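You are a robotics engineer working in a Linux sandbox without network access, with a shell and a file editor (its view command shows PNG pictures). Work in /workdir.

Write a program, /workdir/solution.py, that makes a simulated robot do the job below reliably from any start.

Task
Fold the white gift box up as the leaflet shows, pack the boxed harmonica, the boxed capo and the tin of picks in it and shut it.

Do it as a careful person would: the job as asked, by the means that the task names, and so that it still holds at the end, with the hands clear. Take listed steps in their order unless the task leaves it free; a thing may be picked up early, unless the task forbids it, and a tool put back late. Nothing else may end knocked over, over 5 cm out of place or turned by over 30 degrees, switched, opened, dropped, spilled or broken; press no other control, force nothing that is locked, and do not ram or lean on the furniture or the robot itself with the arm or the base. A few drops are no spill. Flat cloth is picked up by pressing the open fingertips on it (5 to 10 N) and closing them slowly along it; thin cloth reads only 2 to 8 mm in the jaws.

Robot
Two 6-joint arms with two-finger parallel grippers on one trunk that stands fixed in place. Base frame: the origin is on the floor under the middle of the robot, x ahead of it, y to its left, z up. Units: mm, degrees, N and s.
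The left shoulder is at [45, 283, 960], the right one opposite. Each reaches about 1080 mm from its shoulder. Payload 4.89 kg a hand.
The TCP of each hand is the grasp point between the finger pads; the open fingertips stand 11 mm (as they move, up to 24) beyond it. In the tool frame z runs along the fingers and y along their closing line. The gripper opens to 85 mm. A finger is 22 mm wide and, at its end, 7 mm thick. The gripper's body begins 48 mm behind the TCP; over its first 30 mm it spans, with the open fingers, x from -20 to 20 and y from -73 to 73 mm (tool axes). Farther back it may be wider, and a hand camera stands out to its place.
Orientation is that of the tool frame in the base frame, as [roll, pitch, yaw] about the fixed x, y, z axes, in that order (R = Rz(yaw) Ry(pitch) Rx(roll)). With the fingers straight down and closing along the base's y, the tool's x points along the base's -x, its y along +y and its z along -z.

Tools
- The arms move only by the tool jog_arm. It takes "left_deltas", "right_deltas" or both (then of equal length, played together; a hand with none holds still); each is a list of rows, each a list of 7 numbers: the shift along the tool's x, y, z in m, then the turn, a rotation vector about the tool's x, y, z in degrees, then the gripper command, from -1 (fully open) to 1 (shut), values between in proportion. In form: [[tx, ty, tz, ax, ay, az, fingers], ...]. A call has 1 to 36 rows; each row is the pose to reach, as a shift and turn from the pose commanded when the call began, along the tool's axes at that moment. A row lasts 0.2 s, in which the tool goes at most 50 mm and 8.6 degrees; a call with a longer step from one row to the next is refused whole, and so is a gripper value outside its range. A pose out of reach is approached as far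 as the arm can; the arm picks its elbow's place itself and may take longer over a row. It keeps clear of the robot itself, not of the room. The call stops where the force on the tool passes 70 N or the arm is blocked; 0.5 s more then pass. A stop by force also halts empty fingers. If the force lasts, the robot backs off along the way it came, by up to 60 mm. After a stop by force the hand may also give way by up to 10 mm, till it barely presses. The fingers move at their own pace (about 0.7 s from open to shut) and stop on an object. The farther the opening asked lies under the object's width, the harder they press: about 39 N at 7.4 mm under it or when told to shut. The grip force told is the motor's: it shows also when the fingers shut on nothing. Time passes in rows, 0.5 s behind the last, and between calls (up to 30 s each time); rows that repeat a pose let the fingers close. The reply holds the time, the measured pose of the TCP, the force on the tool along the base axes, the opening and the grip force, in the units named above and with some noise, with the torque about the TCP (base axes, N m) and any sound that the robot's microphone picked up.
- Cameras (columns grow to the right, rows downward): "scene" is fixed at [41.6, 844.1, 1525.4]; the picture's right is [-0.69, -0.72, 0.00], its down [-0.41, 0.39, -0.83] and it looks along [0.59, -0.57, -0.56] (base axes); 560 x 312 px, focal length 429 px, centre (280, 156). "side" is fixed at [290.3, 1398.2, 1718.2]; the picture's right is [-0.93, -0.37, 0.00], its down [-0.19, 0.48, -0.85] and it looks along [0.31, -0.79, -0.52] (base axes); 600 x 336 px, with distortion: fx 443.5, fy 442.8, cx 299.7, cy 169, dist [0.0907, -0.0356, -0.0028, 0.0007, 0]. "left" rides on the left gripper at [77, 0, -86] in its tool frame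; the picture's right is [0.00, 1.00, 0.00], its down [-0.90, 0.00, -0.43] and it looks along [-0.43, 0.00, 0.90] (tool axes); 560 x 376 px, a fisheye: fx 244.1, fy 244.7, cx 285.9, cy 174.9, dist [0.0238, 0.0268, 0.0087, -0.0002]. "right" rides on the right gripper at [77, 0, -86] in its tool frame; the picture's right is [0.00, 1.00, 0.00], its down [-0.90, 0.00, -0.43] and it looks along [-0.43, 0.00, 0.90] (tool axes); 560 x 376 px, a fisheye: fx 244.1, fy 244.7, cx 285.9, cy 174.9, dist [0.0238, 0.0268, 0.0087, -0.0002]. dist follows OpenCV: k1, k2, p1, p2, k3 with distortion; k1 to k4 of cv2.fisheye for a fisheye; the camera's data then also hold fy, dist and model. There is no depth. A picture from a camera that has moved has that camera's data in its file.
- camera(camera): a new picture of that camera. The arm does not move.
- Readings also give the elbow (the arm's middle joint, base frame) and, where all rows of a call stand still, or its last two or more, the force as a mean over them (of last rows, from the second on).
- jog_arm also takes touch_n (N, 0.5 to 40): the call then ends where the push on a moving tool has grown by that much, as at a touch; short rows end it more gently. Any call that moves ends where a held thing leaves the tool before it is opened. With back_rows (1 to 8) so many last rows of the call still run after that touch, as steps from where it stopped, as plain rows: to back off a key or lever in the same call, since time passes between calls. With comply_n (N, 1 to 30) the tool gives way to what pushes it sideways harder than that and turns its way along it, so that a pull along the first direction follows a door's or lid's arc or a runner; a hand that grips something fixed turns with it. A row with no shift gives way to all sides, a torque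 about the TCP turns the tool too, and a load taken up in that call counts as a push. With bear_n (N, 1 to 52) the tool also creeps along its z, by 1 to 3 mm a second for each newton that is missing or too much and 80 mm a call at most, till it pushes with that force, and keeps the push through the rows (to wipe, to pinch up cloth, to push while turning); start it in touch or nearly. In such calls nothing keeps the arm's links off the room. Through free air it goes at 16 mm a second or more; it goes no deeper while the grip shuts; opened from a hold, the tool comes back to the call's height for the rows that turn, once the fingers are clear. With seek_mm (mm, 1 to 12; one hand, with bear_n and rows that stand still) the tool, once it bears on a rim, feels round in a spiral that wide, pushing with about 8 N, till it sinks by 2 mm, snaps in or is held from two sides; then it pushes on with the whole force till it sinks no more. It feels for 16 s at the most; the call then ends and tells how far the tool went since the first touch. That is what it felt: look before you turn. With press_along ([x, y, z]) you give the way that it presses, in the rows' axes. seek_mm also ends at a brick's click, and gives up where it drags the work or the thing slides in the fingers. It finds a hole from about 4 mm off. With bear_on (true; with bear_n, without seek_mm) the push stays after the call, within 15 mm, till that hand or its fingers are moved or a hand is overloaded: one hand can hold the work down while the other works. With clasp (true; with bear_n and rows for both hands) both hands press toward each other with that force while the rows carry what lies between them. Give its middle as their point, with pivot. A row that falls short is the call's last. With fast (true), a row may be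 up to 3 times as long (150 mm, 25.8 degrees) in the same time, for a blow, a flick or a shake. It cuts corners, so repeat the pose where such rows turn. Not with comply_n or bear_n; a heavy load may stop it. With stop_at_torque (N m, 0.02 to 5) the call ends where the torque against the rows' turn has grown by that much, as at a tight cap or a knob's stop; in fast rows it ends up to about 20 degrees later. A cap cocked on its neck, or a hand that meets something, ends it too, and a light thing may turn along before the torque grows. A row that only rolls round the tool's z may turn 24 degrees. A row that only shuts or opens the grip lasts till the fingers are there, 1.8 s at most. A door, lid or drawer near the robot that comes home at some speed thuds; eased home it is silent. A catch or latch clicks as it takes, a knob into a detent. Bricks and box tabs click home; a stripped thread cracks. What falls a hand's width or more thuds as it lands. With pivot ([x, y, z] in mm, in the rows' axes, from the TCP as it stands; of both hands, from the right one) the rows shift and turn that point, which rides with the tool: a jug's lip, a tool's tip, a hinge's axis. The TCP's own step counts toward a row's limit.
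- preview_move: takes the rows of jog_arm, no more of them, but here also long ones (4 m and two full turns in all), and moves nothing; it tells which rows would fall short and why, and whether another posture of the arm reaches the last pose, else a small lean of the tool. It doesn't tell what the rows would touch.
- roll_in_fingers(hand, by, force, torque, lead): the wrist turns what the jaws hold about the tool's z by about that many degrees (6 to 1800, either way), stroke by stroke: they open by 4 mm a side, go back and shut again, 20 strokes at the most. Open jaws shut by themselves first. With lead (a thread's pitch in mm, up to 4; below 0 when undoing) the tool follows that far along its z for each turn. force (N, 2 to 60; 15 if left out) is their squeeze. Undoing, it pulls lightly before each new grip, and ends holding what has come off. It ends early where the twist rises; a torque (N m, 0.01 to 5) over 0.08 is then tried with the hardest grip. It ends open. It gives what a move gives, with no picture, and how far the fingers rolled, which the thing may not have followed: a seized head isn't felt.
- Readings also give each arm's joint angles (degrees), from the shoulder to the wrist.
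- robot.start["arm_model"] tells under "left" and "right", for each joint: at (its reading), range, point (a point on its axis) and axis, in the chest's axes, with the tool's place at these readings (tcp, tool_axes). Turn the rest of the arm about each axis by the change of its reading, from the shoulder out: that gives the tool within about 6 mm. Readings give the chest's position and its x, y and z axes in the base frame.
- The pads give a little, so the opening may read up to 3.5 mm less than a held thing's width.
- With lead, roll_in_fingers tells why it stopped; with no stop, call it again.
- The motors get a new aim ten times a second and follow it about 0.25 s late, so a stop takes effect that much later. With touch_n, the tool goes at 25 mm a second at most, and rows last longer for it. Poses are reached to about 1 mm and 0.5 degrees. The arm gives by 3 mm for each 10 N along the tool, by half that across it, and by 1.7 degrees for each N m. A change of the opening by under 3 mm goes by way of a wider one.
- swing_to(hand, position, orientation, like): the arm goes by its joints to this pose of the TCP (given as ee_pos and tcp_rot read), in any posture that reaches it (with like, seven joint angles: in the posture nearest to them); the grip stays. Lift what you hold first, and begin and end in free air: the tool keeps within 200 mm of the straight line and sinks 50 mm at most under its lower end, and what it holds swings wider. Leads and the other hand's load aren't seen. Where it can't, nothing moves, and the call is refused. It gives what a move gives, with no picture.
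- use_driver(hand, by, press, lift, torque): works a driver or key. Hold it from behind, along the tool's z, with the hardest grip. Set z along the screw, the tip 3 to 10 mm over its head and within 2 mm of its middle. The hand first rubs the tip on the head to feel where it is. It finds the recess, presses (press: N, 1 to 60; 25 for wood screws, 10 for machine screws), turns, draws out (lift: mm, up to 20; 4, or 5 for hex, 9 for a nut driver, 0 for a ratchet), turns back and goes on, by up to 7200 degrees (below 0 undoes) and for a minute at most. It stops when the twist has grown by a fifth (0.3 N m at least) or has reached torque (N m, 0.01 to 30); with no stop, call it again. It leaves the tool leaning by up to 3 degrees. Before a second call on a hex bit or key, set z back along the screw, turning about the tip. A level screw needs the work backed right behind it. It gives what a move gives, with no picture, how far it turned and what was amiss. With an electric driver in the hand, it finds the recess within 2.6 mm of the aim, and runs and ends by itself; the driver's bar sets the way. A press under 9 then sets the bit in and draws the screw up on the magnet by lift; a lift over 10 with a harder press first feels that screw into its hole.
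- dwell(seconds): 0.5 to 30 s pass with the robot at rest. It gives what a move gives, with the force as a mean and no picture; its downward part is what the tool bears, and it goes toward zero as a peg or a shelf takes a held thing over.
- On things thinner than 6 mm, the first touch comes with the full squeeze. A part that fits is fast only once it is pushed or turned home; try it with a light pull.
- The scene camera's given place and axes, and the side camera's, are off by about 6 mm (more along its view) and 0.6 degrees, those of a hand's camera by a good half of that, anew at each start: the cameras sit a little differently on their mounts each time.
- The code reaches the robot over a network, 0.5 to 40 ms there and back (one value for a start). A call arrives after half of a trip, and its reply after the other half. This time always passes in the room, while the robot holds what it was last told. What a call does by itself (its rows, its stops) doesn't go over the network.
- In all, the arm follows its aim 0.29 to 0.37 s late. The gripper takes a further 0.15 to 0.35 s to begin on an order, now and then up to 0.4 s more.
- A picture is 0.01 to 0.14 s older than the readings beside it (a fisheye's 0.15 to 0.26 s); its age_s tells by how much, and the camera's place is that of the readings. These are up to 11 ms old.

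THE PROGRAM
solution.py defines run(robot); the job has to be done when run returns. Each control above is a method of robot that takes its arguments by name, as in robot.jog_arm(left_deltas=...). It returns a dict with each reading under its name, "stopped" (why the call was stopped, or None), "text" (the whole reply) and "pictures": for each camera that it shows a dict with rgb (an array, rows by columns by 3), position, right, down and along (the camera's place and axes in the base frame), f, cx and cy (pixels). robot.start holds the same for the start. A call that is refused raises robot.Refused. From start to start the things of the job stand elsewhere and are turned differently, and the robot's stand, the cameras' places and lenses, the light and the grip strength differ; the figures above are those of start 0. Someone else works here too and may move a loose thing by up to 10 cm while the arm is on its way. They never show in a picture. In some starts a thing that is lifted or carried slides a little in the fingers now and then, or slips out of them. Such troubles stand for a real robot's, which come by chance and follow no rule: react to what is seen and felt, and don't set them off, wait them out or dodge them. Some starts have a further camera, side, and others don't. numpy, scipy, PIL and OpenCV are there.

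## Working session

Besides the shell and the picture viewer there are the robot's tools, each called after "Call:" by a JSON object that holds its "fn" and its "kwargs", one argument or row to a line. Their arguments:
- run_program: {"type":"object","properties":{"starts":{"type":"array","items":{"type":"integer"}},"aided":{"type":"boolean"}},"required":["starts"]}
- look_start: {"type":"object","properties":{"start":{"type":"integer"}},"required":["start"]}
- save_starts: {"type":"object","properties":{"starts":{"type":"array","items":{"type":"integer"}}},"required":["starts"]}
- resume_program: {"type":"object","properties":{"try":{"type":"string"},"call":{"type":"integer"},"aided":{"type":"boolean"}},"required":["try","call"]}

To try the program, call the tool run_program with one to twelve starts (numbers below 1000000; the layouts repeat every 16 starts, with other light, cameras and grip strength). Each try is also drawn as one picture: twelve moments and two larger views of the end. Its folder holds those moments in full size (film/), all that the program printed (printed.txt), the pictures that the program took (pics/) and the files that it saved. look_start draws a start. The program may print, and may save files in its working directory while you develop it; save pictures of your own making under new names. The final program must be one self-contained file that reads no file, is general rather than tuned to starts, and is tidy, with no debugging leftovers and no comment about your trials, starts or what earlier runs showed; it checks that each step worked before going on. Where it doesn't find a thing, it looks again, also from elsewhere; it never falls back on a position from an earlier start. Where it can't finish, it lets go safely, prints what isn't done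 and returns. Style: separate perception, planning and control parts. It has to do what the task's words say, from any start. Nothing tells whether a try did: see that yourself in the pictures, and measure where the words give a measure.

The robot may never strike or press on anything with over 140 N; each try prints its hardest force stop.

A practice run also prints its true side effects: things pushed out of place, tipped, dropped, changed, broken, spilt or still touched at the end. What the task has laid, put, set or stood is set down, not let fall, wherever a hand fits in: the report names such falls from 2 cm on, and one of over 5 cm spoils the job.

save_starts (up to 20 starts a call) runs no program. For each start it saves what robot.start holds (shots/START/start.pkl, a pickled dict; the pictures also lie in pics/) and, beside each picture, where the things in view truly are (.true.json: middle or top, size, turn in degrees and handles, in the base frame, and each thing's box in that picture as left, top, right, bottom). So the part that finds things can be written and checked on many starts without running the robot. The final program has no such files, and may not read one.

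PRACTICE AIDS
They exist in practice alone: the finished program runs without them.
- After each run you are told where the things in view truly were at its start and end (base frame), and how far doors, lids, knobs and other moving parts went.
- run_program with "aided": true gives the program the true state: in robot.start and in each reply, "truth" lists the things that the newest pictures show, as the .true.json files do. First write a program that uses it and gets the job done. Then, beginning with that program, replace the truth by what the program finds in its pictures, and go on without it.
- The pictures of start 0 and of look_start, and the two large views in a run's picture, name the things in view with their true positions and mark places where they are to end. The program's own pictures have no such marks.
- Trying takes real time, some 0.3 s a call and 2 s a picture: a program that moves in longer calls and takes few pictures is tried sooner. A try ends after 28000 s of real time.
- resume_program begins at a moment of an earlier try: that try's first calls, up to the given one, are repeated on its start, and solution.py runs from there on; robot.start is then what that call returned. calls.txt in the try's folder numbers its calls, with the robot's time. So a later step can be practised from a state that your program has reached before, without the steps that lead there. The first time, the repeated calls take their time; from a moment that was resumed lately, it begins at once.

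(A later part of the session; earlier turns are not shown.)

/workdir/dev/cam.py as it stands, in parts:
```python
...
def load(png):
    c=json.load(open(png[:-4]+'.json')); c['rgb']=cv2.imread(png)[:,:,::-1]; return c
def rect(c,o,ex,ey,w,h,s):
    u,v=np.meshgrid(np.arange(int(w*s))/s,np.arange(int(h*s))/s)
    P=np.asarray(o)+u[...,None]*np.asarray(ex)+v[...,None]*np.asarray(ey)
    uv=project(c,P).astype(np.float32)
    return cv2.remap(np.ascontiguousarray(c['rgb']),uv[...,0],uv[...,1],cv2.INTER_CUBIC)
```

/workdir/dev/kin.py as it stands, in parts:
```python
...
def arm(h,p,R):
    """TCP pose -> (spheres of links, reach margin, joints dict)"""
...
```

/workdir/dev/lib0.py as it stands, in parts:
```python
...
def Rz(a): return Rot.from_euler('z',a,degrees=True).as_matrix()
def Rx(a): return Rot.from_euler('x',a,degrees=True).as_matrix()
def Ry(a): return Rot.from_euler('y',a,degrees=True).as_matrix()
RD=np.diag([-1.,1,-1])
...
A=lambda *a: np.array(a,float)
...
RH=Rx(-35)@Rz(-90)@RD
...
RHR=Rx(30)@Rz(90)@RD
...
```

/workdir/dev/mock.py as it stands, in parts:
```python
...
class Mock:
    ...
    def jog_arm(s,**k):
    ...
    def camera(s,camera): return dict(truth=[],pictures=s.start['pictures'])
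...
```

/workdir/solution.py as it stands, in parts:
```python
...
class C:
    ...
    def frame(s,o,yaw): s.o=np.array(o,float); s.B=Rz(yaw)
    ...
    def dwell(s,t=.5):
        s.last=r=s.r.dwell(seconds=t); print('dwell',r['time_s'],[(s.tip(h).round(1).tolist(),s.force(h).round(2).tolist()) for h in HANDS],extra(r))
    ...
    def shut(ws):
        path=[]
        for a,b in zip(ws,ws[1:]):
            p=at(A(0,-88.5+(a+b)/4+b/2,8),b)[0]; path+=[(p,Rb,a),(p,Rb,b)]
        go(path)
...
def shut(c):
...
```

View /workdir/v/a.png

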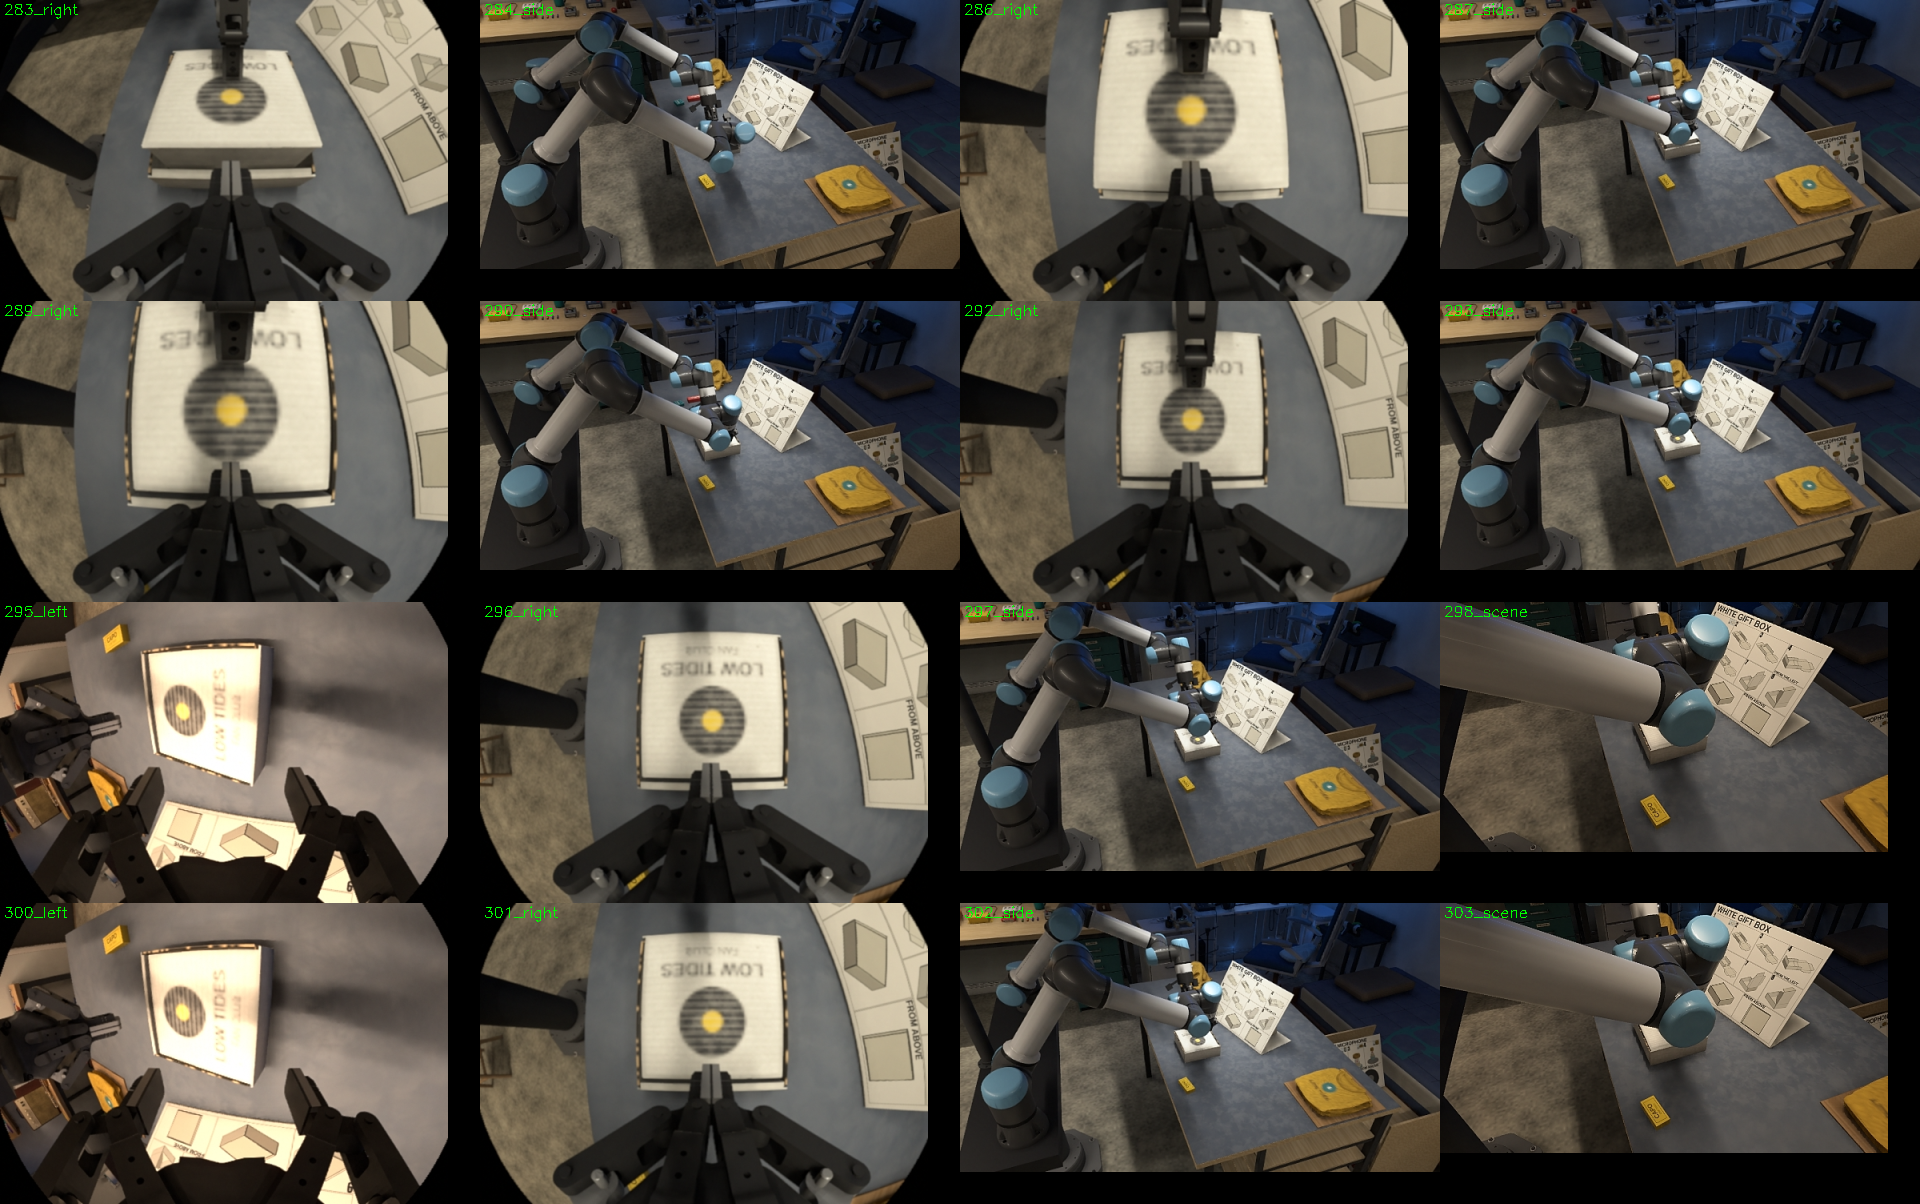

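```bash
cd /workdir; ls shots/0 shots/0/pics; python3 - <<'E'
import json,glob,pickle
for n in range(16):
    T={}
    for f in sorted(glob.glob(f'shots/{n}/pics/*.true.json')):
        d=json.load(open(f)); d=d['things'] if isinstance(d,dict) else d
        for t in d: T[t['name']]=t
    if n==0:
        for k in T:
            if 'gift box ' not in k: print(k,{a:b for a,b in T[k].items() if a not in('name','box')})
    st=pickle.load(open(f'shots/{n}/start.pkl','rb'))
    g=lambda k:(T[k].get('centre'),T[k].get('yaw')) if k in T else None
    print(n,list(st['pictures']),g('white gift box'),'leaf',g('box leaflet'),'H',g('boxed harmonica'),'T',g('tin of picks'),'C',g('boxed capo'),st['chest position'],st['left_ee_pos'],st['right_ee_pos'])
E
```

```text
shots/0:
pics
start.pkl

shots/0/pics:
000_left.json
000_left.png
000_left.true.json
000_right.json
000_right.png
000_right.true.json
000_scene.json
000_scene.png
000_scene.true.json
000_side.json
000_side.png
000_side.true.json
white gift box {'centre': [833.0, -120.0, 741.0], 'size': [163.0, 173.0, 3.0], 'yaw': 37.0, 'tilt': 0, 'foot_top_z': [740.0, 743.0]}
boxed harmonica {'centre': [766.0, 389.0, 750.0], 'size': [31.0, 105.0, 21.0], 'yaw': 127.0, 'tilt': 0, 'foot_top_z': [740.0, 761.0]}
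boxed capo {'centre': [803.0, -343.0, 749.0], 'size': [36.0, 75.0, 18.0], 'yaw': -118.0, 'tilt': 0, 'foot_top_z': [740.0, 758.0]}
tin of picks {'centre': [919.0, 384.0, 748.0], 'size': [44.0, 44.0, 17.0], 'yaw': 149.0, 'tilt': 0, 'foot_top_z': [740.0, 757.0]}
0 ['scene', 'right', 'left', 'side'] ([833.0, -120.0, 741.0], 37.0) leaf None H ([766.0, 389.0, 750.0], 127.0) T ([919.0, 384.0, 748.0], 149.0) C ([803.0, -343.0, 749.0], -118.0) [-0.0, -0.0, 960.1] [660.6, 218.3, 1043.6] [586.6, -300.9, 1061.4]
1 ['scene', 'right', 'left', 'side'] ([846.0, -147.0, 741.0], 13.0) leaf None H ([789.0, 303.0, 750.0], 168.0) T ([912.0, 454.0, 748.0], -70.0) C ([898.0, -417.0, 749.0], -103.0) [0.1, 0.2, 960.0] [662.5, 341.8, 984.3] [630.0, -306.9, 1012.0]
2 ['scene', 'right', 'left', 'side'] ([757.0, -132.0, 741.0], 5.0) leaf None H ([740.0, 423.0, 750.0], -166.0) T ([921.0, 388.0, 748.0], 145.0) C ([777.0, -374.0, 749.0], 135.0) [0.0, 0.0, 960.0] [524.9, 287.6, 1009.2] [670.5, -315.7, 1058.8]
3 ['scene', 'right', 'left', 'side'] ([755.0, -102.0, 741.0], 2.0) leaf None H ([786.0, 318.0, 750.0], -90.0) T ([680.0, 300.0, 748.0], 13.0) C ([643.0, -340.0, 749.0], 12.0) [0.1, 0.0, 959.9] [700.5, 227.0, 1001.0] [627.2, -255.0, 1042.5]
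4 ['scene', 'right', 'left', 'side'] ([801.0, -156.0, 741.0], -7.0) leaf None H ([715.0, 382.0, 750.0], 169.0) T ([926.0, 396.0, 748.0], 33.0) C ([801.0, -462.0, 749.0], 113.0) [0.2, 0.1, 959.9] [642.3, 297.8, 976.1] [532.1, -268.8, 989.5]
5 ['scene', 'right', 'left', 'side'] ([774.0, -118.0, 741.0], 0.0) leaf None H ([674.0, 309.0, 750.0], 19.0) T ([794.0, 473.0, 748.0], -106.0) C ([728.0, -374.0, 749.0], -173.0) [0.0, -0.1, 959.9] [645.3, 295.9, 1080.5] [677.2, -304.7, 1074.2]
6 ['scene', 'right', 'left', 'side'] ([758.0, -11.0, 741.0], -9.0) leaf None H ([866.0, 397.0, 750.0], -177.0) T ([770.0, 479.0, 748.0], -150.0) C ([812.0, -314.0, 749.0], -139.0) [-0.2, 0.0, 959.9] [663.6, 454.5, 1058.4] [552.8, -93.9, 1024.3]
7 ['scene', 'right', 'left', 'side'] ([749.0, -28.0, 741.0], -1.0) leaf None H ([735.0, 454.0, 750.0], 16.0) T ([602.0, 396.0, 748.0], -149.0) C ([690.0, -362.0, 749.0], -20.0) [-0.0, -0.0, 959.9] [509.6, 313.4, 1042.1] [581.3, -209.3, 1006.6]
8 ['scene', 'right', 'left', 'side'] ([799.0, -13.0, 741.0], 12.0) leaf None H ([806.0, 431.0, 750.0], -96.0) T ([668.0, 430.0, 748.0], -38.0) C ([717.0, -306.0, 749.0], -84.0) [-0.1, 0.1, 959.8] [700.7, 324.5, 1029.5] [533.8, -171.1, 1063.1]
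9 ['scene', 'right', 'left', 'side'] ([833.0, -132.0, 741.0], 30.0) leaf None H ([859.0, 341.0, 750.0], -8.0) T ([937.0, 338.0, 748.0], -2.0) C ([858.0, -412.0, 749.0], 130.0) [0.1, 0.1, 960.0] [623.8, 272.8, 1018.6] [555.1, -210.9, 1056.6]
10 ['scene', 'right', 'left', 'side'] ([753.0, -176.0, 741.0], -14.0) leaf None H ([745.0, 370.0, 750.0], 90.0) T ([614.0, 300.0, 748.0], 21.0) C ([724.0, -469.0, 749.0], -179.0) [0.0, -0.1, 960.0] [699.3, 240.5, 1018.3] [536.6, -305.4, 998.7]
11 ['scene', 'right', 'left', 'side'] ([780.0, -125.0, 741.0], 13.0) leaf None H ([863.0, 390.0, 750.0], -107.0) T ([667.0, 381.0, 748.0], 171.0) C ([783.0, -374.0, 749.0], -16.0) [-0.2, 0.2, 959.9] [663.5, 270.7, 975.0] [602.9, -191.8, 987.5]
12 ['scene', 'right', 'left', 'side'] ([770.0, -162.0, 741.0], 8.0) leaf None H ([624.0, 323.0, 750.0], -177.0) T ([790.0, 259.0, 748.0], -103.0) C ([677.0, -499.0, 749.0], -8.0) [0.0, -0.0, 960.1] [658.7, 287.8, 1034.5] [508.0, -312.7, 1032.7]
13 ['scene', 'right', 'left', 'side'] ([717.0, -162.0, 741.0], -29.0) leaf None H ([722.0, 424.0, 750.0], -171.0) T ([854.0, 262.0, 748.0], -85.0) C ([640.0, -417.0, 749.0], 122.0) [0.1, 0.1, 959.9] [603.0, 208.1, 1012.1] [649.4, -357.1, 1052.7]
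14 ['scene', 'right', 'left', 'side'] ([800.0, -102.0, 741.0], 16.0) leaf None H ([987.0, 381.0, 750.0], 101.0) T ([855.0, 390.0, 748.0], 78.0) C ([697.0, -381.0, 749.0], -71.0) [0.1, 0.0, 960.1] [632.9, 242.5, 1057.8] [671.0, -308.2, 1018.5]
15 ['scene', 'right', 'left', 'side'] ([744.0, -63.0, 741.0], -24.0) leaf None H ([667.0, 449.0, 750.0], 3.0) T ([624.0, 325.0, 748.0], -91.0) C ([636.0, -407.0, 749.0], 30.0) [0.2, -0.1, 960.0] [633.3, 344.4, 986.1] [544.0, -265.9, 1011.2]
```

```bash
cd /workdir; cat > /tmp/t.py <<'E'
import sys,pickle; sys.path.insert(0,'dev'); from cam import *
ims=[]
for n in range(16):
    st=pickle.load(open(f'shots/{n}/start.pkl','rb')); c=st['pictures'][sys.argv[1]]
    # columns: y from 650 to -650; rows: x from 1250 down to 500
    s=.37; im=rect(c,(1250,650,740),(0,-1,0),(-1,0,0),1300,750,s)[:,:,::-1].copy()
    for x in range(500,1251,100): cv2.line(im,(0,int((1250-x)*s)),(8,int((1250-x)*s)),(0,255,0),1); cv2.putText(im,str(x),(10,int((1250-x)*s)+3),0,.3,(0,255,0),1)
    cv2.line(im,(240,0),(240,10),(0,255,0),1); cv2.putText(im,str(n),(440,20),0,.6,(0,0,255),2); ims.append(im)
cv2.imwrite('v/a.png',np.vstack([np.hstack(ims[i:i+4]) for i in range(0,16,4)]))
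E
python3 /tmp/t.py side
```

```text
(no output)
```

View /workdir/v/a.png

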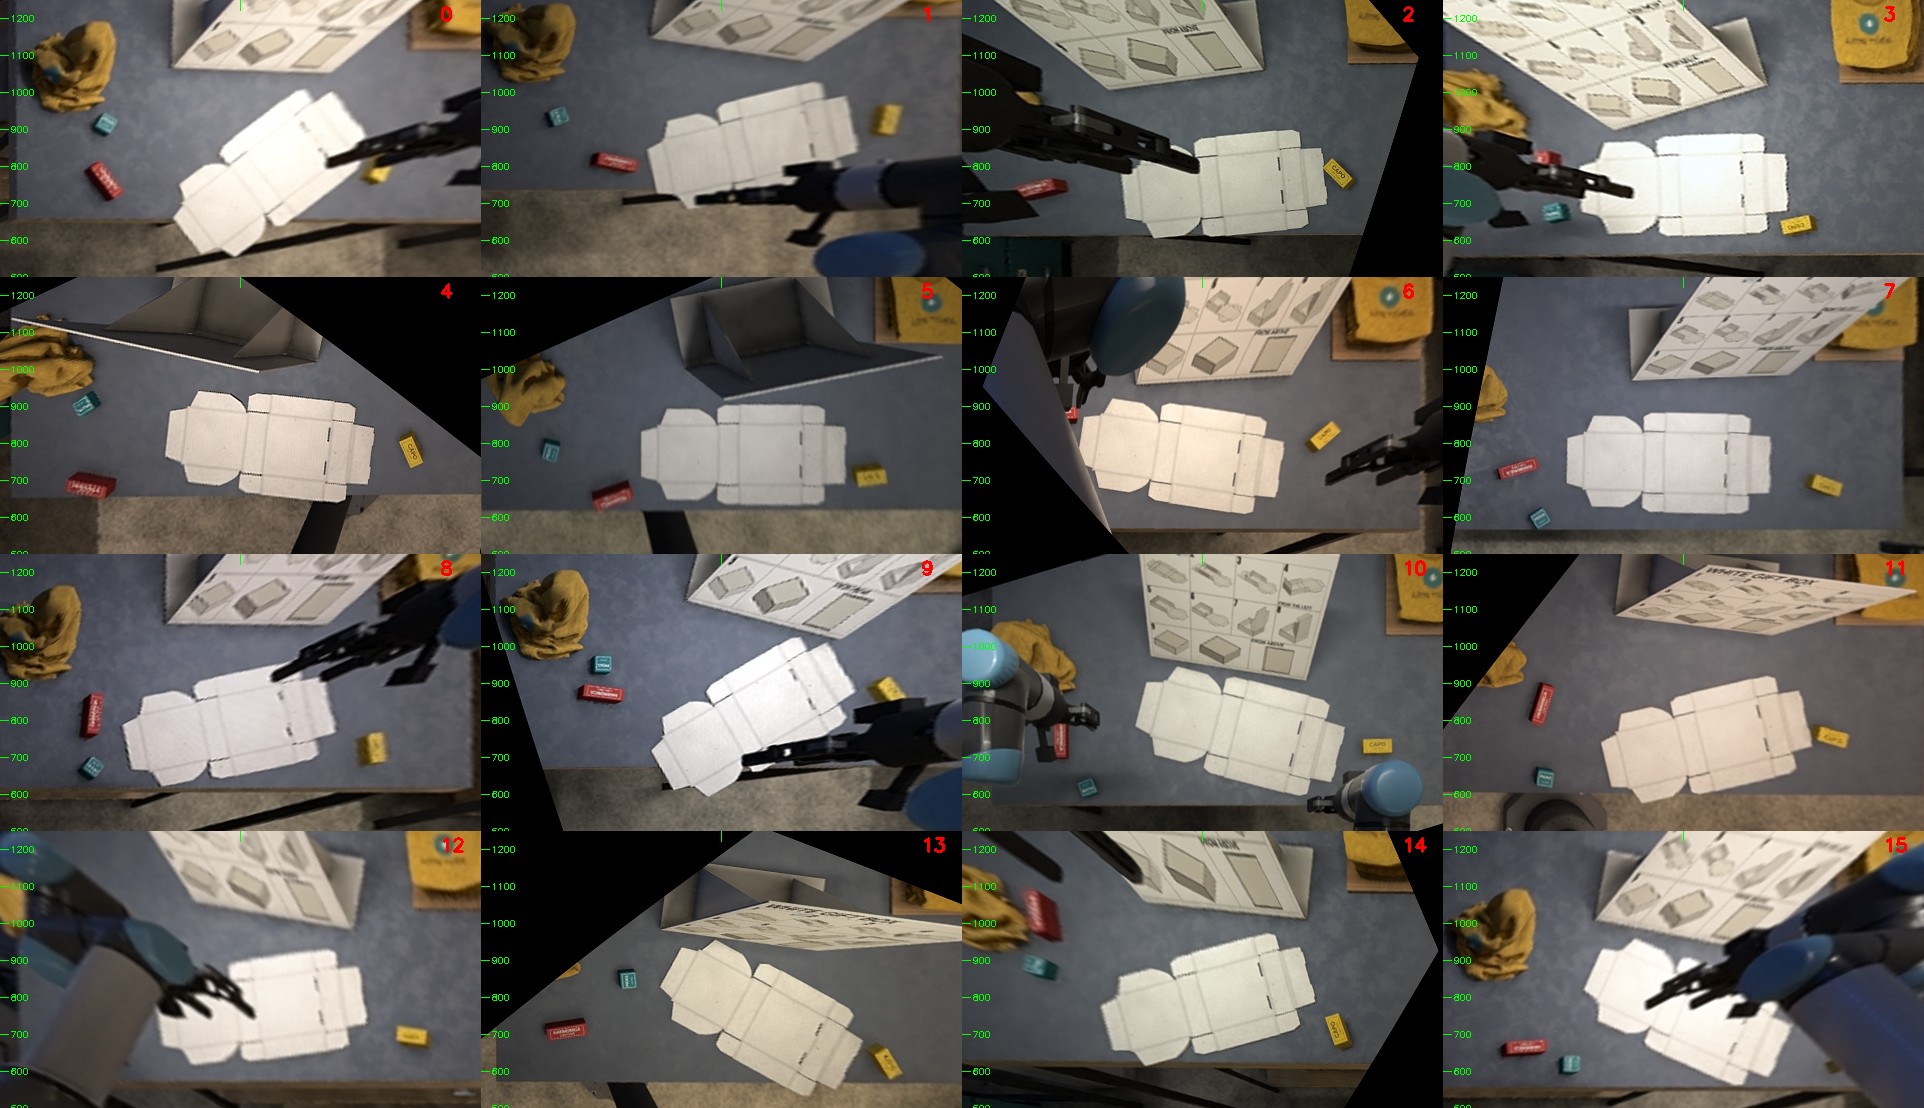

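```bash
cd /workdir
python3 - <<'E'
import cv2,numpy as np
ims=[cv2.resize(cv2.imread(f'/workdir/shots/{n}/pics/000_{"left" if n%2 else "right"}.png'),None,fx=.85,fy=.85,interpolation=cv2.INTER_AREA) for n in range(16)]
cv2.imwrite('/workdir/v/a.png',np.vstack([np.hstack(ims[i:i+4]) for i in range(0,16,4)]))
E
ls -la --time-style=full-iso runs/035_start3 runs/035_start3/pics | awk '{print $7,$9}' | head -50 | tr '\n' ' '; cat shots/0/pics/000_left.json
```

```text
    23:25:19.248282071 . 00:12:45.512402121 .. 00:00:00.000000000 calls.txt 23:25:19.236282070 film 00:00:00.000000000 film.png 23:24:54.265376511 pics 23:24:54.272281017 printed.txt 23:21:42.221437340 solution.py       23:24:54.265376511 . 23:25:19.248282071 .. 00:00:00.000000000 113_scene.json 00:00:00.000000000 113_scene.png 00:00:00.000000000 123_left.json 00:00:00.000000000 123_left.png 00:00:00.000000000 129_left.json 00:00:00.000000000 129_left.png 00:00:00.000000000 135_left.json 00:00:00.000000000 135_left.png 00:00:00.000000000 150_left.json 00:00:00.000000000 150_left.png 00:00:00.000000000 152_left.json 00:00:00.000000000 152_left.png 00:00:00.000000000 154_left.json 00:00:00.000000000 154_left.png 00:00:00.000000000 165_left.json 00:00:00.000000000 165_left.png 00:00:00.000000000 167_left.json 00:00:00.000000000 167_left.png 00:00:00.000000000 171_left.json 00:00:00.000000000 171_left.png 00:00:00.000000000 186_left.json 00:00:00.000000000 186_left.png 00:00:00.000000000 188_left.json 00:00:00.000000000 188_left.png 00:00:00.000000000 190_left.json 00:00:00.000000000 190_left.png 00:00:00.000000000 191_scene.json 00:00:00.000000000 191_scene.png 00:00:00.000000000 192_side.json 00:00:00.000000000 192_side.png {"position": [584.5, 218.2, 1129.8], "right": [-0.0015, 1.0, -0.0005], "down": [0.9026, 0.0016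, 0.4306], "along": [0.4306, 0.0002, -0.9026], "f": 244.1, "cx": 285.9, "cy": 174.9, "fy": 244.7, "dist": [0.0238, 0.0268, 0.0087, -0.0002], "model": "fisheye", "age_s": 0.216}
```

View /workdir/v/a.png

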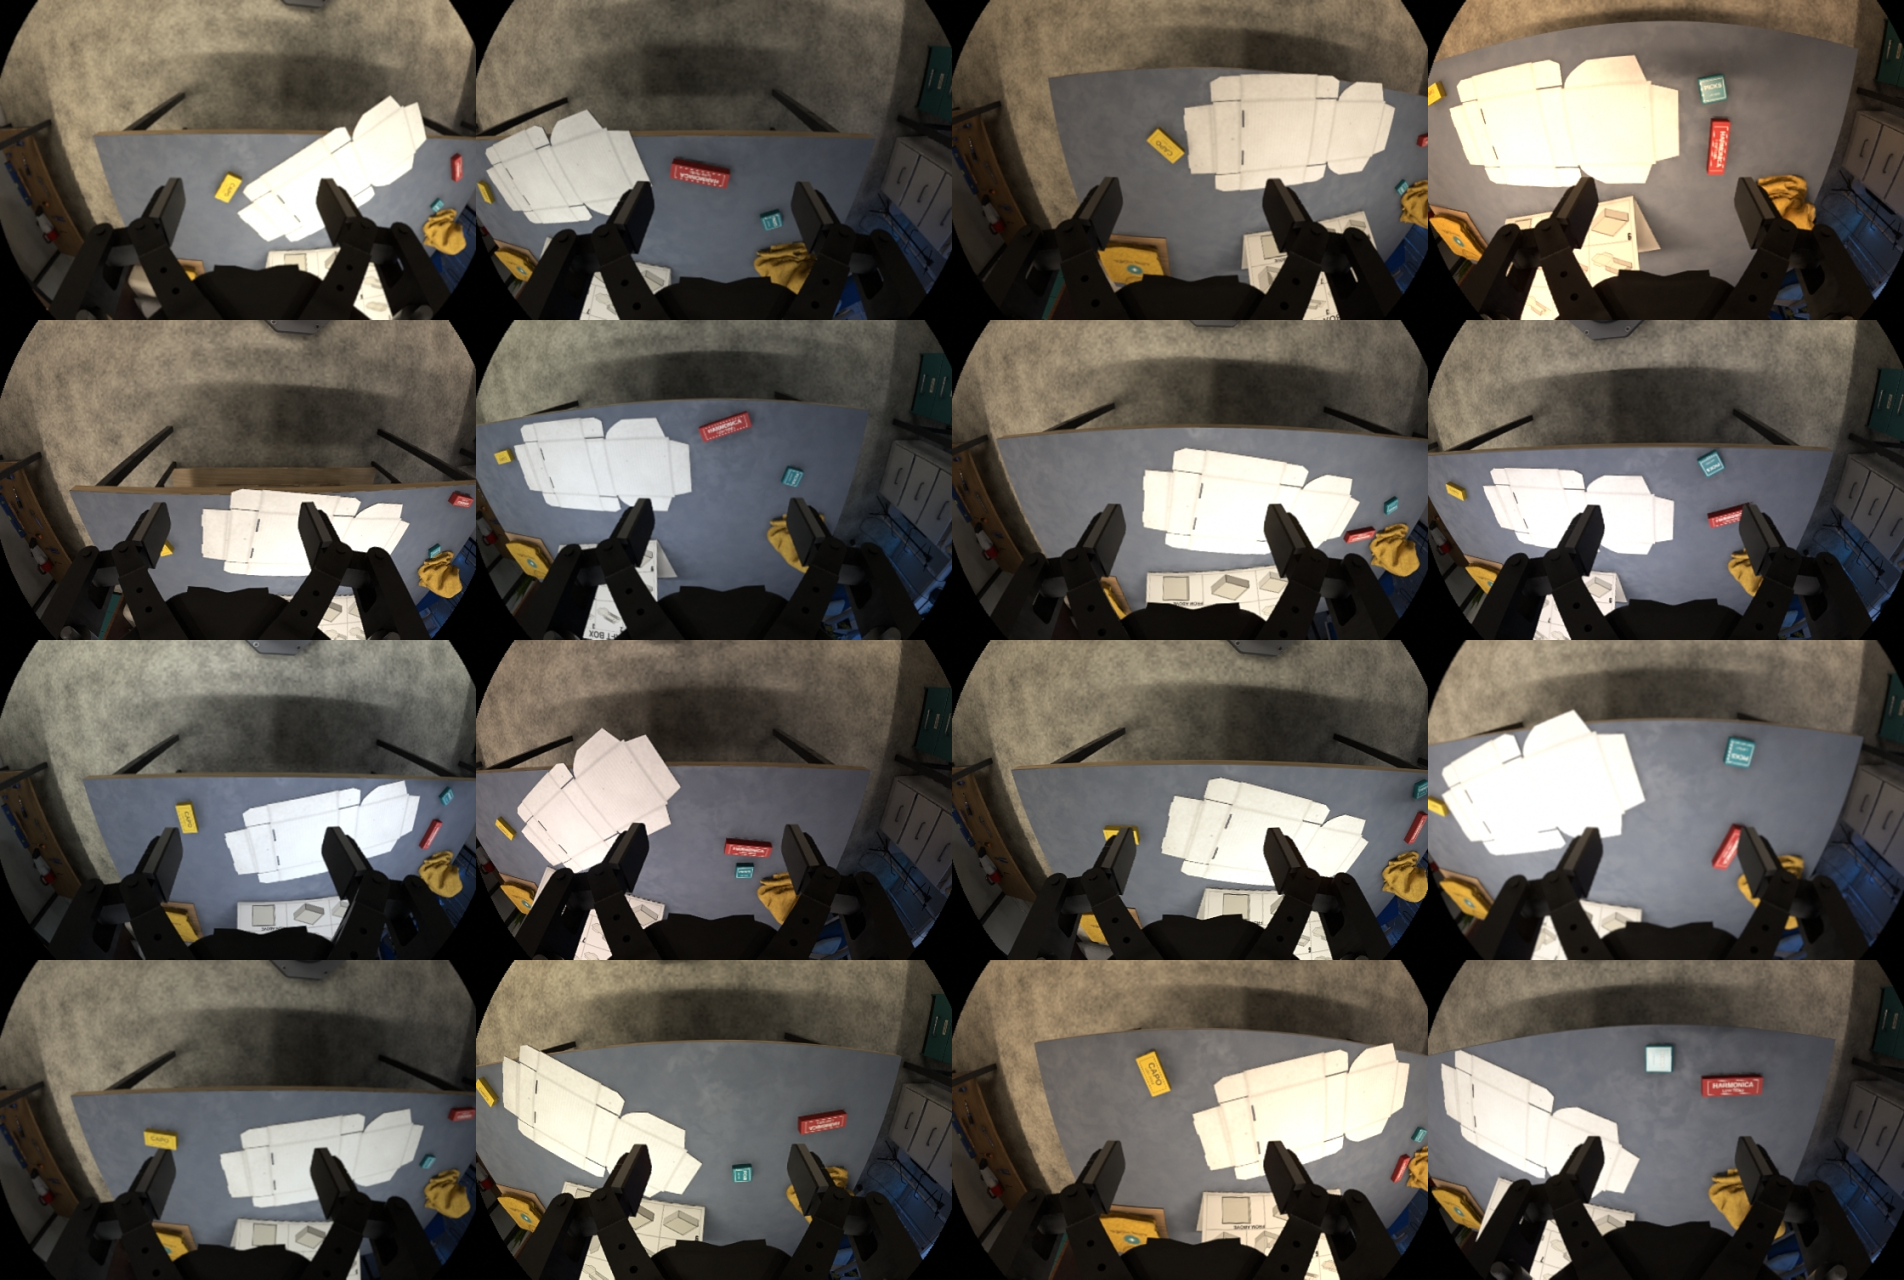

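```bash
cd /workdir; cat > /tmp/t.py <<'E'
exec(open('/workdir/dev/kin.py').read()+open('/workdir/dev/lib0.py').read())
K=[('L hold','left',(0,30,8),RH),('R far side','right',(149,5,2),Rx(20)@Ry(-5)@RD),('R far side hi','right',(149,5,70),Rx(20)@Ry(-5)@RD),('R far side -8','right',(149,-10,70),Rx(20)@Ry(-8)@RD),
('R far ear','right',(132,-108,70),Ry(-4)@Rx(24)@RD),('L far bear','left',(132,108,70),Ry(-4)@Rx(-24)@RD),('L far bear -10','left',(132,108,70),Ry(-10)@Rx(-24)@RD),('L bear in','left',(57,56,90),Ry(-4)@Rx(-24)@RD),
('R lid hold','right',(0,170,8),RHR),('R lid hold hi','right',(0,170,80),RHR),('L far wing','left',(137,248,70),Rx(-20)@Ry(-5)@RD),('L tin','left',(25,42,70),Rz(90)@RD),('L tin hi','left',(25,42,240),Rz(90)@RD),('L harm','left',(-30,0,70),Rz(90)@RD),('L harm hi','left',(-30,60,240),Rz(90)@RD),
('L strad','left',(0,48,42),Rx(-25)@RD),('L lid','left',(0,-5,140),Rx(-45)@RD),('R view','right',(40,-60,200),Rx(10)@RD),('L view','left',(40,100,200),Rx(-10)@RD)]
for x0 in (815,780):
  print(x0)
  for n,h,t,R in K:
    print('%-15s'%n,[round(arm(h,A(x0,y0,740)+A(*t)-R[:,2]*24,R)[1]) for y0 in (-50,-70,-95,-120,-150)])
for p in ((757,230,1150),(740,250,1100),(760,250,1060),(987,381,770),(987,381,900),(937,338,900),(921,388,990)): print(p,[round(arm('left',A(*p),Ry(-a)@RD)[1]) for a in (0,10,20,30)])
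E
python3 /tmp/t.py
```

```text
815
L hold          [119, 112, 101, 91, 77]
R far side      [0, 6, 13, 19, 26]
R far side hi   [-4, 2, 9, 15, 22]
R far side -8   [13, 19, 26, 32, 38]
R far ear       [39, 42, 45, 48, 50]
L far bear      [16, 10, 2, -6, -18]
L far bear -10  [40, 33, 25, 16, 5]
L bear in       [68, 61, 51, 40, 27]
R lid hold      [68, 78, 89, 100, 112]
R lid hold hi   [65, 74, 85, 96, 108]
L far wing      [43, 40, 35, 30, 22]
L tin           [29, 19, 6, -7, -23]
L tin hi        [-13, -23, -35, -47, -63]
L harm          [55, 44, 29, 15, -4]
L harm hi       [40, 31, 19, 6, -10]
L strad         [110, 102, 91, 80, 66]
L lid           [113, 105, 95, 85, 71]
R view          [52, 58, 64, 70, 76]
L view          [32, 25, 15, 5, -9]
780
L hold          [152, 144, 134, 122, 108]
R far side      [33, 40, 47, 54, 61]
R far side hi   [29, 35, 43, 49, 56]
R far side -8   [47, 53, 60, 66, 73]
R far ear       [73, 77, 80, 83, 85]
L far bear      [50, 44, 35, 26, 15]
L far bear -10  [73, 67, 58, 49, 37]
L bear in       [101, 93, 83, 72, 58]
R lid hold      [99, 109, 121, 132, 145]
R lid hold hi   [95, 105, 117, 128, 141]
L far wing      [78, 74, 70, 64, 56]
L tin           [59, 49, 36, 22, 5]
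L tin hi        [16, 6, -6, -19, -36]
L harm          [84, 72, 58, 42, 24]
L harm hi       [69, 59, 46, 33, 17]
L strad         [142, 134, 123, 111, 97]
L lid           [146, 138, 127, 116, 102]
R view          [84, 90, 96, 102, 109]
L view          [63, 56, 46, 35, 21]
(757, 230, 1150) [70, 114, 159, 203]
(740, 250, 1100) [116, 161, 206, 249]
(760, 250, 1060) [120, 165, 209, 252]
(987, 381, 770) [-3, 39, 77, 107]
(987, 381, 900) [-21, 23, 65, 101]
(937, 338, 900) [25, 70, 111, 148]
(921, 388, 990) [18, 64, 108, 148]
```

```bash
cd /workdir; mkdir -p dev/parts; cat > dev/parts/00_head.py <<'E'
"""Fold the gift box as its leaflet shows, pack the harmonica, capo and tin, and shut it.

The file has five parts: the shapes of the things, perception, planning, control and the job.
Units are mm, degrees, N and s. The box frame has its origin on the table under the middle of
the box's floor, y toward the lid and z up.
"""
from dataclasses import dataclass, field

import cv2
import numpy as np
from scipy.ndimage import gaussian_filter1d, map_coordinates
from scipy.optimize import least_squares
from scipy.spatial.transform import Rotation

HANDS = ("left", "right")
SIDE_OF = {"left": 1, "right": -1}
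X, Y, UP = np.eye(3)
DOWN = np.diag([-1.0, 1.0, -1.0])  # fingers straight down, closing along y


class Unfinished(Exception):
    """A step of the job could not be done."""


def vec(*values):
    return np.array(values, float)


def cos(degrees):
    return np.cos(np.radians(degrees))


def sin(degrees):
    return np.sin(np.radians(degrees))


def turn(rotation_vector):
    return Rotation.from_rotvec(rotation_vector, degrees=True).as_matrix()


def turn_between(start, end):
    """The rotation vector, in the axes of start, that leads to end."""
    return Rotation.from_matrix(start.T @ end).as_rotvec(degrees=True)


def wrap(angle, period=360):
    return (angle + period / 2) % period - period / 2


@dataclass(frozen=True)
class Frame:
    """A place and heading on the table."""

    x: float = 0.0
    y: float = 0.0
    z: float = 0.0
    yaw: float = 0.0

    @property
    def origin(self):
        return vec(self.x, self.y, self.z)

    @property
    def axes(self):
        c, s = cos(self.yaw), sin(self.yaw)
        return np.array([[c, -s, 0], [s, c, 0], [0, 0, 1]])

    def to_base(self, points):
        return np.asarray(points) @ self.axes.T + self.origin

    def from_base(self, points):
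        return (np.asarray(points) - self.origin) @ self.axes

    def moved(self, x=0.0, y=0.0, yaw=0.0, z=0.0):
        return Frame(self.x + x, self.y + y, self.z + z, self.yaw + yaw)


E
cat > dev/parts/40_hands.py <<'E'
# ---------------------------------------------------------------------------- control


class Hands:
    """Leads the fingertips along paths and reads what they feel.

    A path is a list of (tip, axes) or (tip, axes, opening) in some frame. The tip is where the
    fingers end when they are shut.
    """

    def __init__(self, robot):
        self.robot = robot
        self.reading = robot.start
        self.aim = {hand: self.pose(hand) for hand in HANDS}
        self.opening = {hand: min(self.width(hand), FULL_OPENING) for hand in HANDS}
        self.heard = []

    def pose(self, hand, frame=Frame()):
        axes = Rotation.from_euler("xyz", self.reading[f"{hand}_tcp_rot"], degrees=True).as_matrix()
        tip = self.reading[f"{hand}_ee_pos"] + TIP * axes[:, 2]
        return frame.from_base(tip), frame.axes.T @ axes

    def tip(self, hand, frame=Frame()):
        return self.pose(hand, frame)[0]

    def force(self, hand, frame=Frame()):
        force = self.reading.get(f"{hand}_mean force", self.reading[f"{hand}_wrist_force"])
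        return np.asarray(force) @ frame.axes

    def width(self, hand):
        return self.reading[f"{hand}_gripper_width"]

    def move(self, hand, frame, path, **options):
        return self.move_together(frame, {hand: path}, **options)

    def move_together(self, frame, paths, speed=200, rest=0, **feel):
        """Play the paths side by side, then rest for some rows. True unless the robot stopped them."""
        steps = self._steps(frame, paths, speed * ROW_TIME)
        steps += steps[-1:] * rest
        for first in range(0, len(steps), ROWS_PER_CALL):
            part = steps[first:first + ROWS_PER_CALL]
            rows = {f"{hand}_deltas": [self._row(hand, *step[hand]) for step in part] for hand in paths}
            self._take(self.robot.jog_arm(**rows, **feel))
            stopped = self.reading["stopped"]
            for hand in paths:
                tip, axes, self.opening[hand] = part[-1][hand]
                self.aim[hand] = self.pose(hand) if stopped or "bear_n" in feel else (tip, axes)
            self._trust_free_hands()
            if stopped:
                return False
        return True

    def stay(self, hand, rows=3, opening=None, **feel):
        """Keep the pose, to feel the mean force or to work the fingers."""
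        opening = self.opening[hand] if opening is None else opening
        return self.move(hand, Frame(), [(*self.aim[hand], opening)], rest=rows - 1, **feel)

    def wait(self, seconds):
        while seconds > 0:
            self._take(self.robot.dwell(seconds=float(np.clip(seconds, 0.5, 30))))
            seconds -= 30

    def _take(self, reading):
        self.reading = reading
        self.heard += [line for line in reading["text"].splitlines() if line.startswith("heard")]

    def _trust_free_hands(self):
        """A hand that nothing pushes is where it was told to be, whatever the bookkeeping says."""
        for hand in HANDS:
            if np.linalg.norm(self.force(hand)) < 2.5 and np.linalg.norm(self.tip(hand) - self.aim[hand][0]) > 3.5:
                self.aim[hand] = self.pose(hand)

    def _steps(self, frame, paths, stride):
        now = {hand: (*self.aim[hand], self.opening[hand]) for hand in paths}
        steps = []
        for index in range(max(map(len, paths.values()))):
            goal = {}
            for hand, path in paths.items():
                tip, axes, *opening = path[min(index, len(path) - 1)]
                goal[hand] = (frame.to_base(tip), frame.axes @ axes, opening[0] if opening else now[hand][2])
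            shift = {hand: goal[hand][0] - now[hand][0] for hand in paths}
            twist = {hand: turn_between(now[hand][1], goal[hand][1]) for hand in paths}
            count = 1 + int(max(max(np.linalg.norm(shift[hand]) / stride, np.linalg.norm(twist[hand]) / ROW_TURN)
                                for hand in paths))
            for share in np.arange(1, count + 1) / count:
                steps.append({hand: (now[hand][0] + share * shift[hand], now[hand][1] @ turn(share * twist[hand]),
                                     goal[hand][2]) for hand in paths})
            now = goal
        return steps

    def _row(self, hand, tip, axes, opening):
        tip0, axes0 = self.aim[hand]
        shift = (tip - TIP * axes[:, 2] - tip0 + TIP * axes0[:, 2]) @ axes0
        fingers = np.clip(1 - 2 * opening / FULL_OPENING, -1, 1)
        return [float(value) for value in (*shift / 1000, *turn_between(axes0, axes), fingers)]


E
cat > /tmp/tail.py <<'E'
TIP=24; FULL_OPENING=85; ROW_TIME=.2; ROWS_PER_CALL=36; ROW_TURN=8.3
import pickle
def run(robot):
    H=Hands(robot); tr=robot.start['truth']; tr=tr['things'] if isinstance(tr,dict) else tr
    b=[t for t in tr if t['name']=='white gift box'][0]; B=Frame(*b['centre'][:2],740,b['yaw']); M=B.to_base(vec(0,74,0))
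    out=[]
    def snap(tag):
        for h in HANDS:
            r=robot.camera(camera=h); out.append((tag,h,r['pictures'][h],H.pose(h),r.get('truth')))
    H.move_together(Frame(),{h:[(vec(760,260*s,1090),DOWN,85)] for h,s in SIDE_OF.items()},rest=1); snap('survey')
    for k,(yaw,dx,dy) in enumerate(((90,0,180),(0,50,220),(-90,0,290))):
        H.move_together(Frame(),{h:[(vec(min(M[0],790)+dx,M[1]+dy*s,740+190),turn(-8*Y)@turn(-s*yaw*UP)@DOWN,85)] for h,s in SIDE_OF.items()},rest=1); snap(k)
    P={'left':vec(0,190,0),'right':vec(0,-40,0)}; R={h:turn(-18*s*X)@DOWN for h,s in SIDE_OF.items()}
    H.move_together(B,{h:[(P[h]+100*UP,R[h],0),(P[h]+15*UP,R[h])] for h in HANDS},rest=1)
    for h in HANDS:
        H.move(h,B,[(P[h]-5*UP,R[h])],touch_n=3,speed=20); print(h,H.tip(h,B).round(1),H.force(h).round(1),H.reading['stopped'])
    z={h:H.tip(h,B)[2]-2.5 for h in HANDS}
    H.move_together(B,{h:[(P[h]+z[h]*UP,R[h])] for h in HANDS},rest=3); print([(H.tip(h,B).round(1),H.force(h).round(1)) for h in HANDS])
    edge={0:655,1:730,5:620,9:665,13:572,15:560}[min((0,1,5,9,13,15),key=lambda n:abs({0:953,1:993,5:892,9:965,13:879,15:807}[n]-B.x+B.y))]
    G=Frame(edge+98,-85,740,0); path={h:[] for h in HANDS}
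    for f in np.linspace(0,1,8)[1:]:
        F=Frame(*(B.origin+f*(G.origin-B.origin)),B.yaw*(1-f))
        for h in HANDS: path[h].append((F.to_base(P[h]+z[h]*UP),F.axes@R[h]))
    H.move_together(Frame(),path,speed=50,rest=3); print(G,[(H.tip(h,G).round(1),H.force(h).round(1)) for h in HANDS])
    H.move_together(G,{h:[(P[h]+30*UP,R[h]),(vec(50,74+200*s,190),turn(-8*Y)@DOWN)] for h,s in SIDE_OF.items()},rest=1); snap('after')
    pickle.dump(out,open('views.pkl','wb'))
E
cat dev/parts/00_head.py dev/parts/40_hands.py /tmp/tail.py > solution.py
```

```text
(no output)
```

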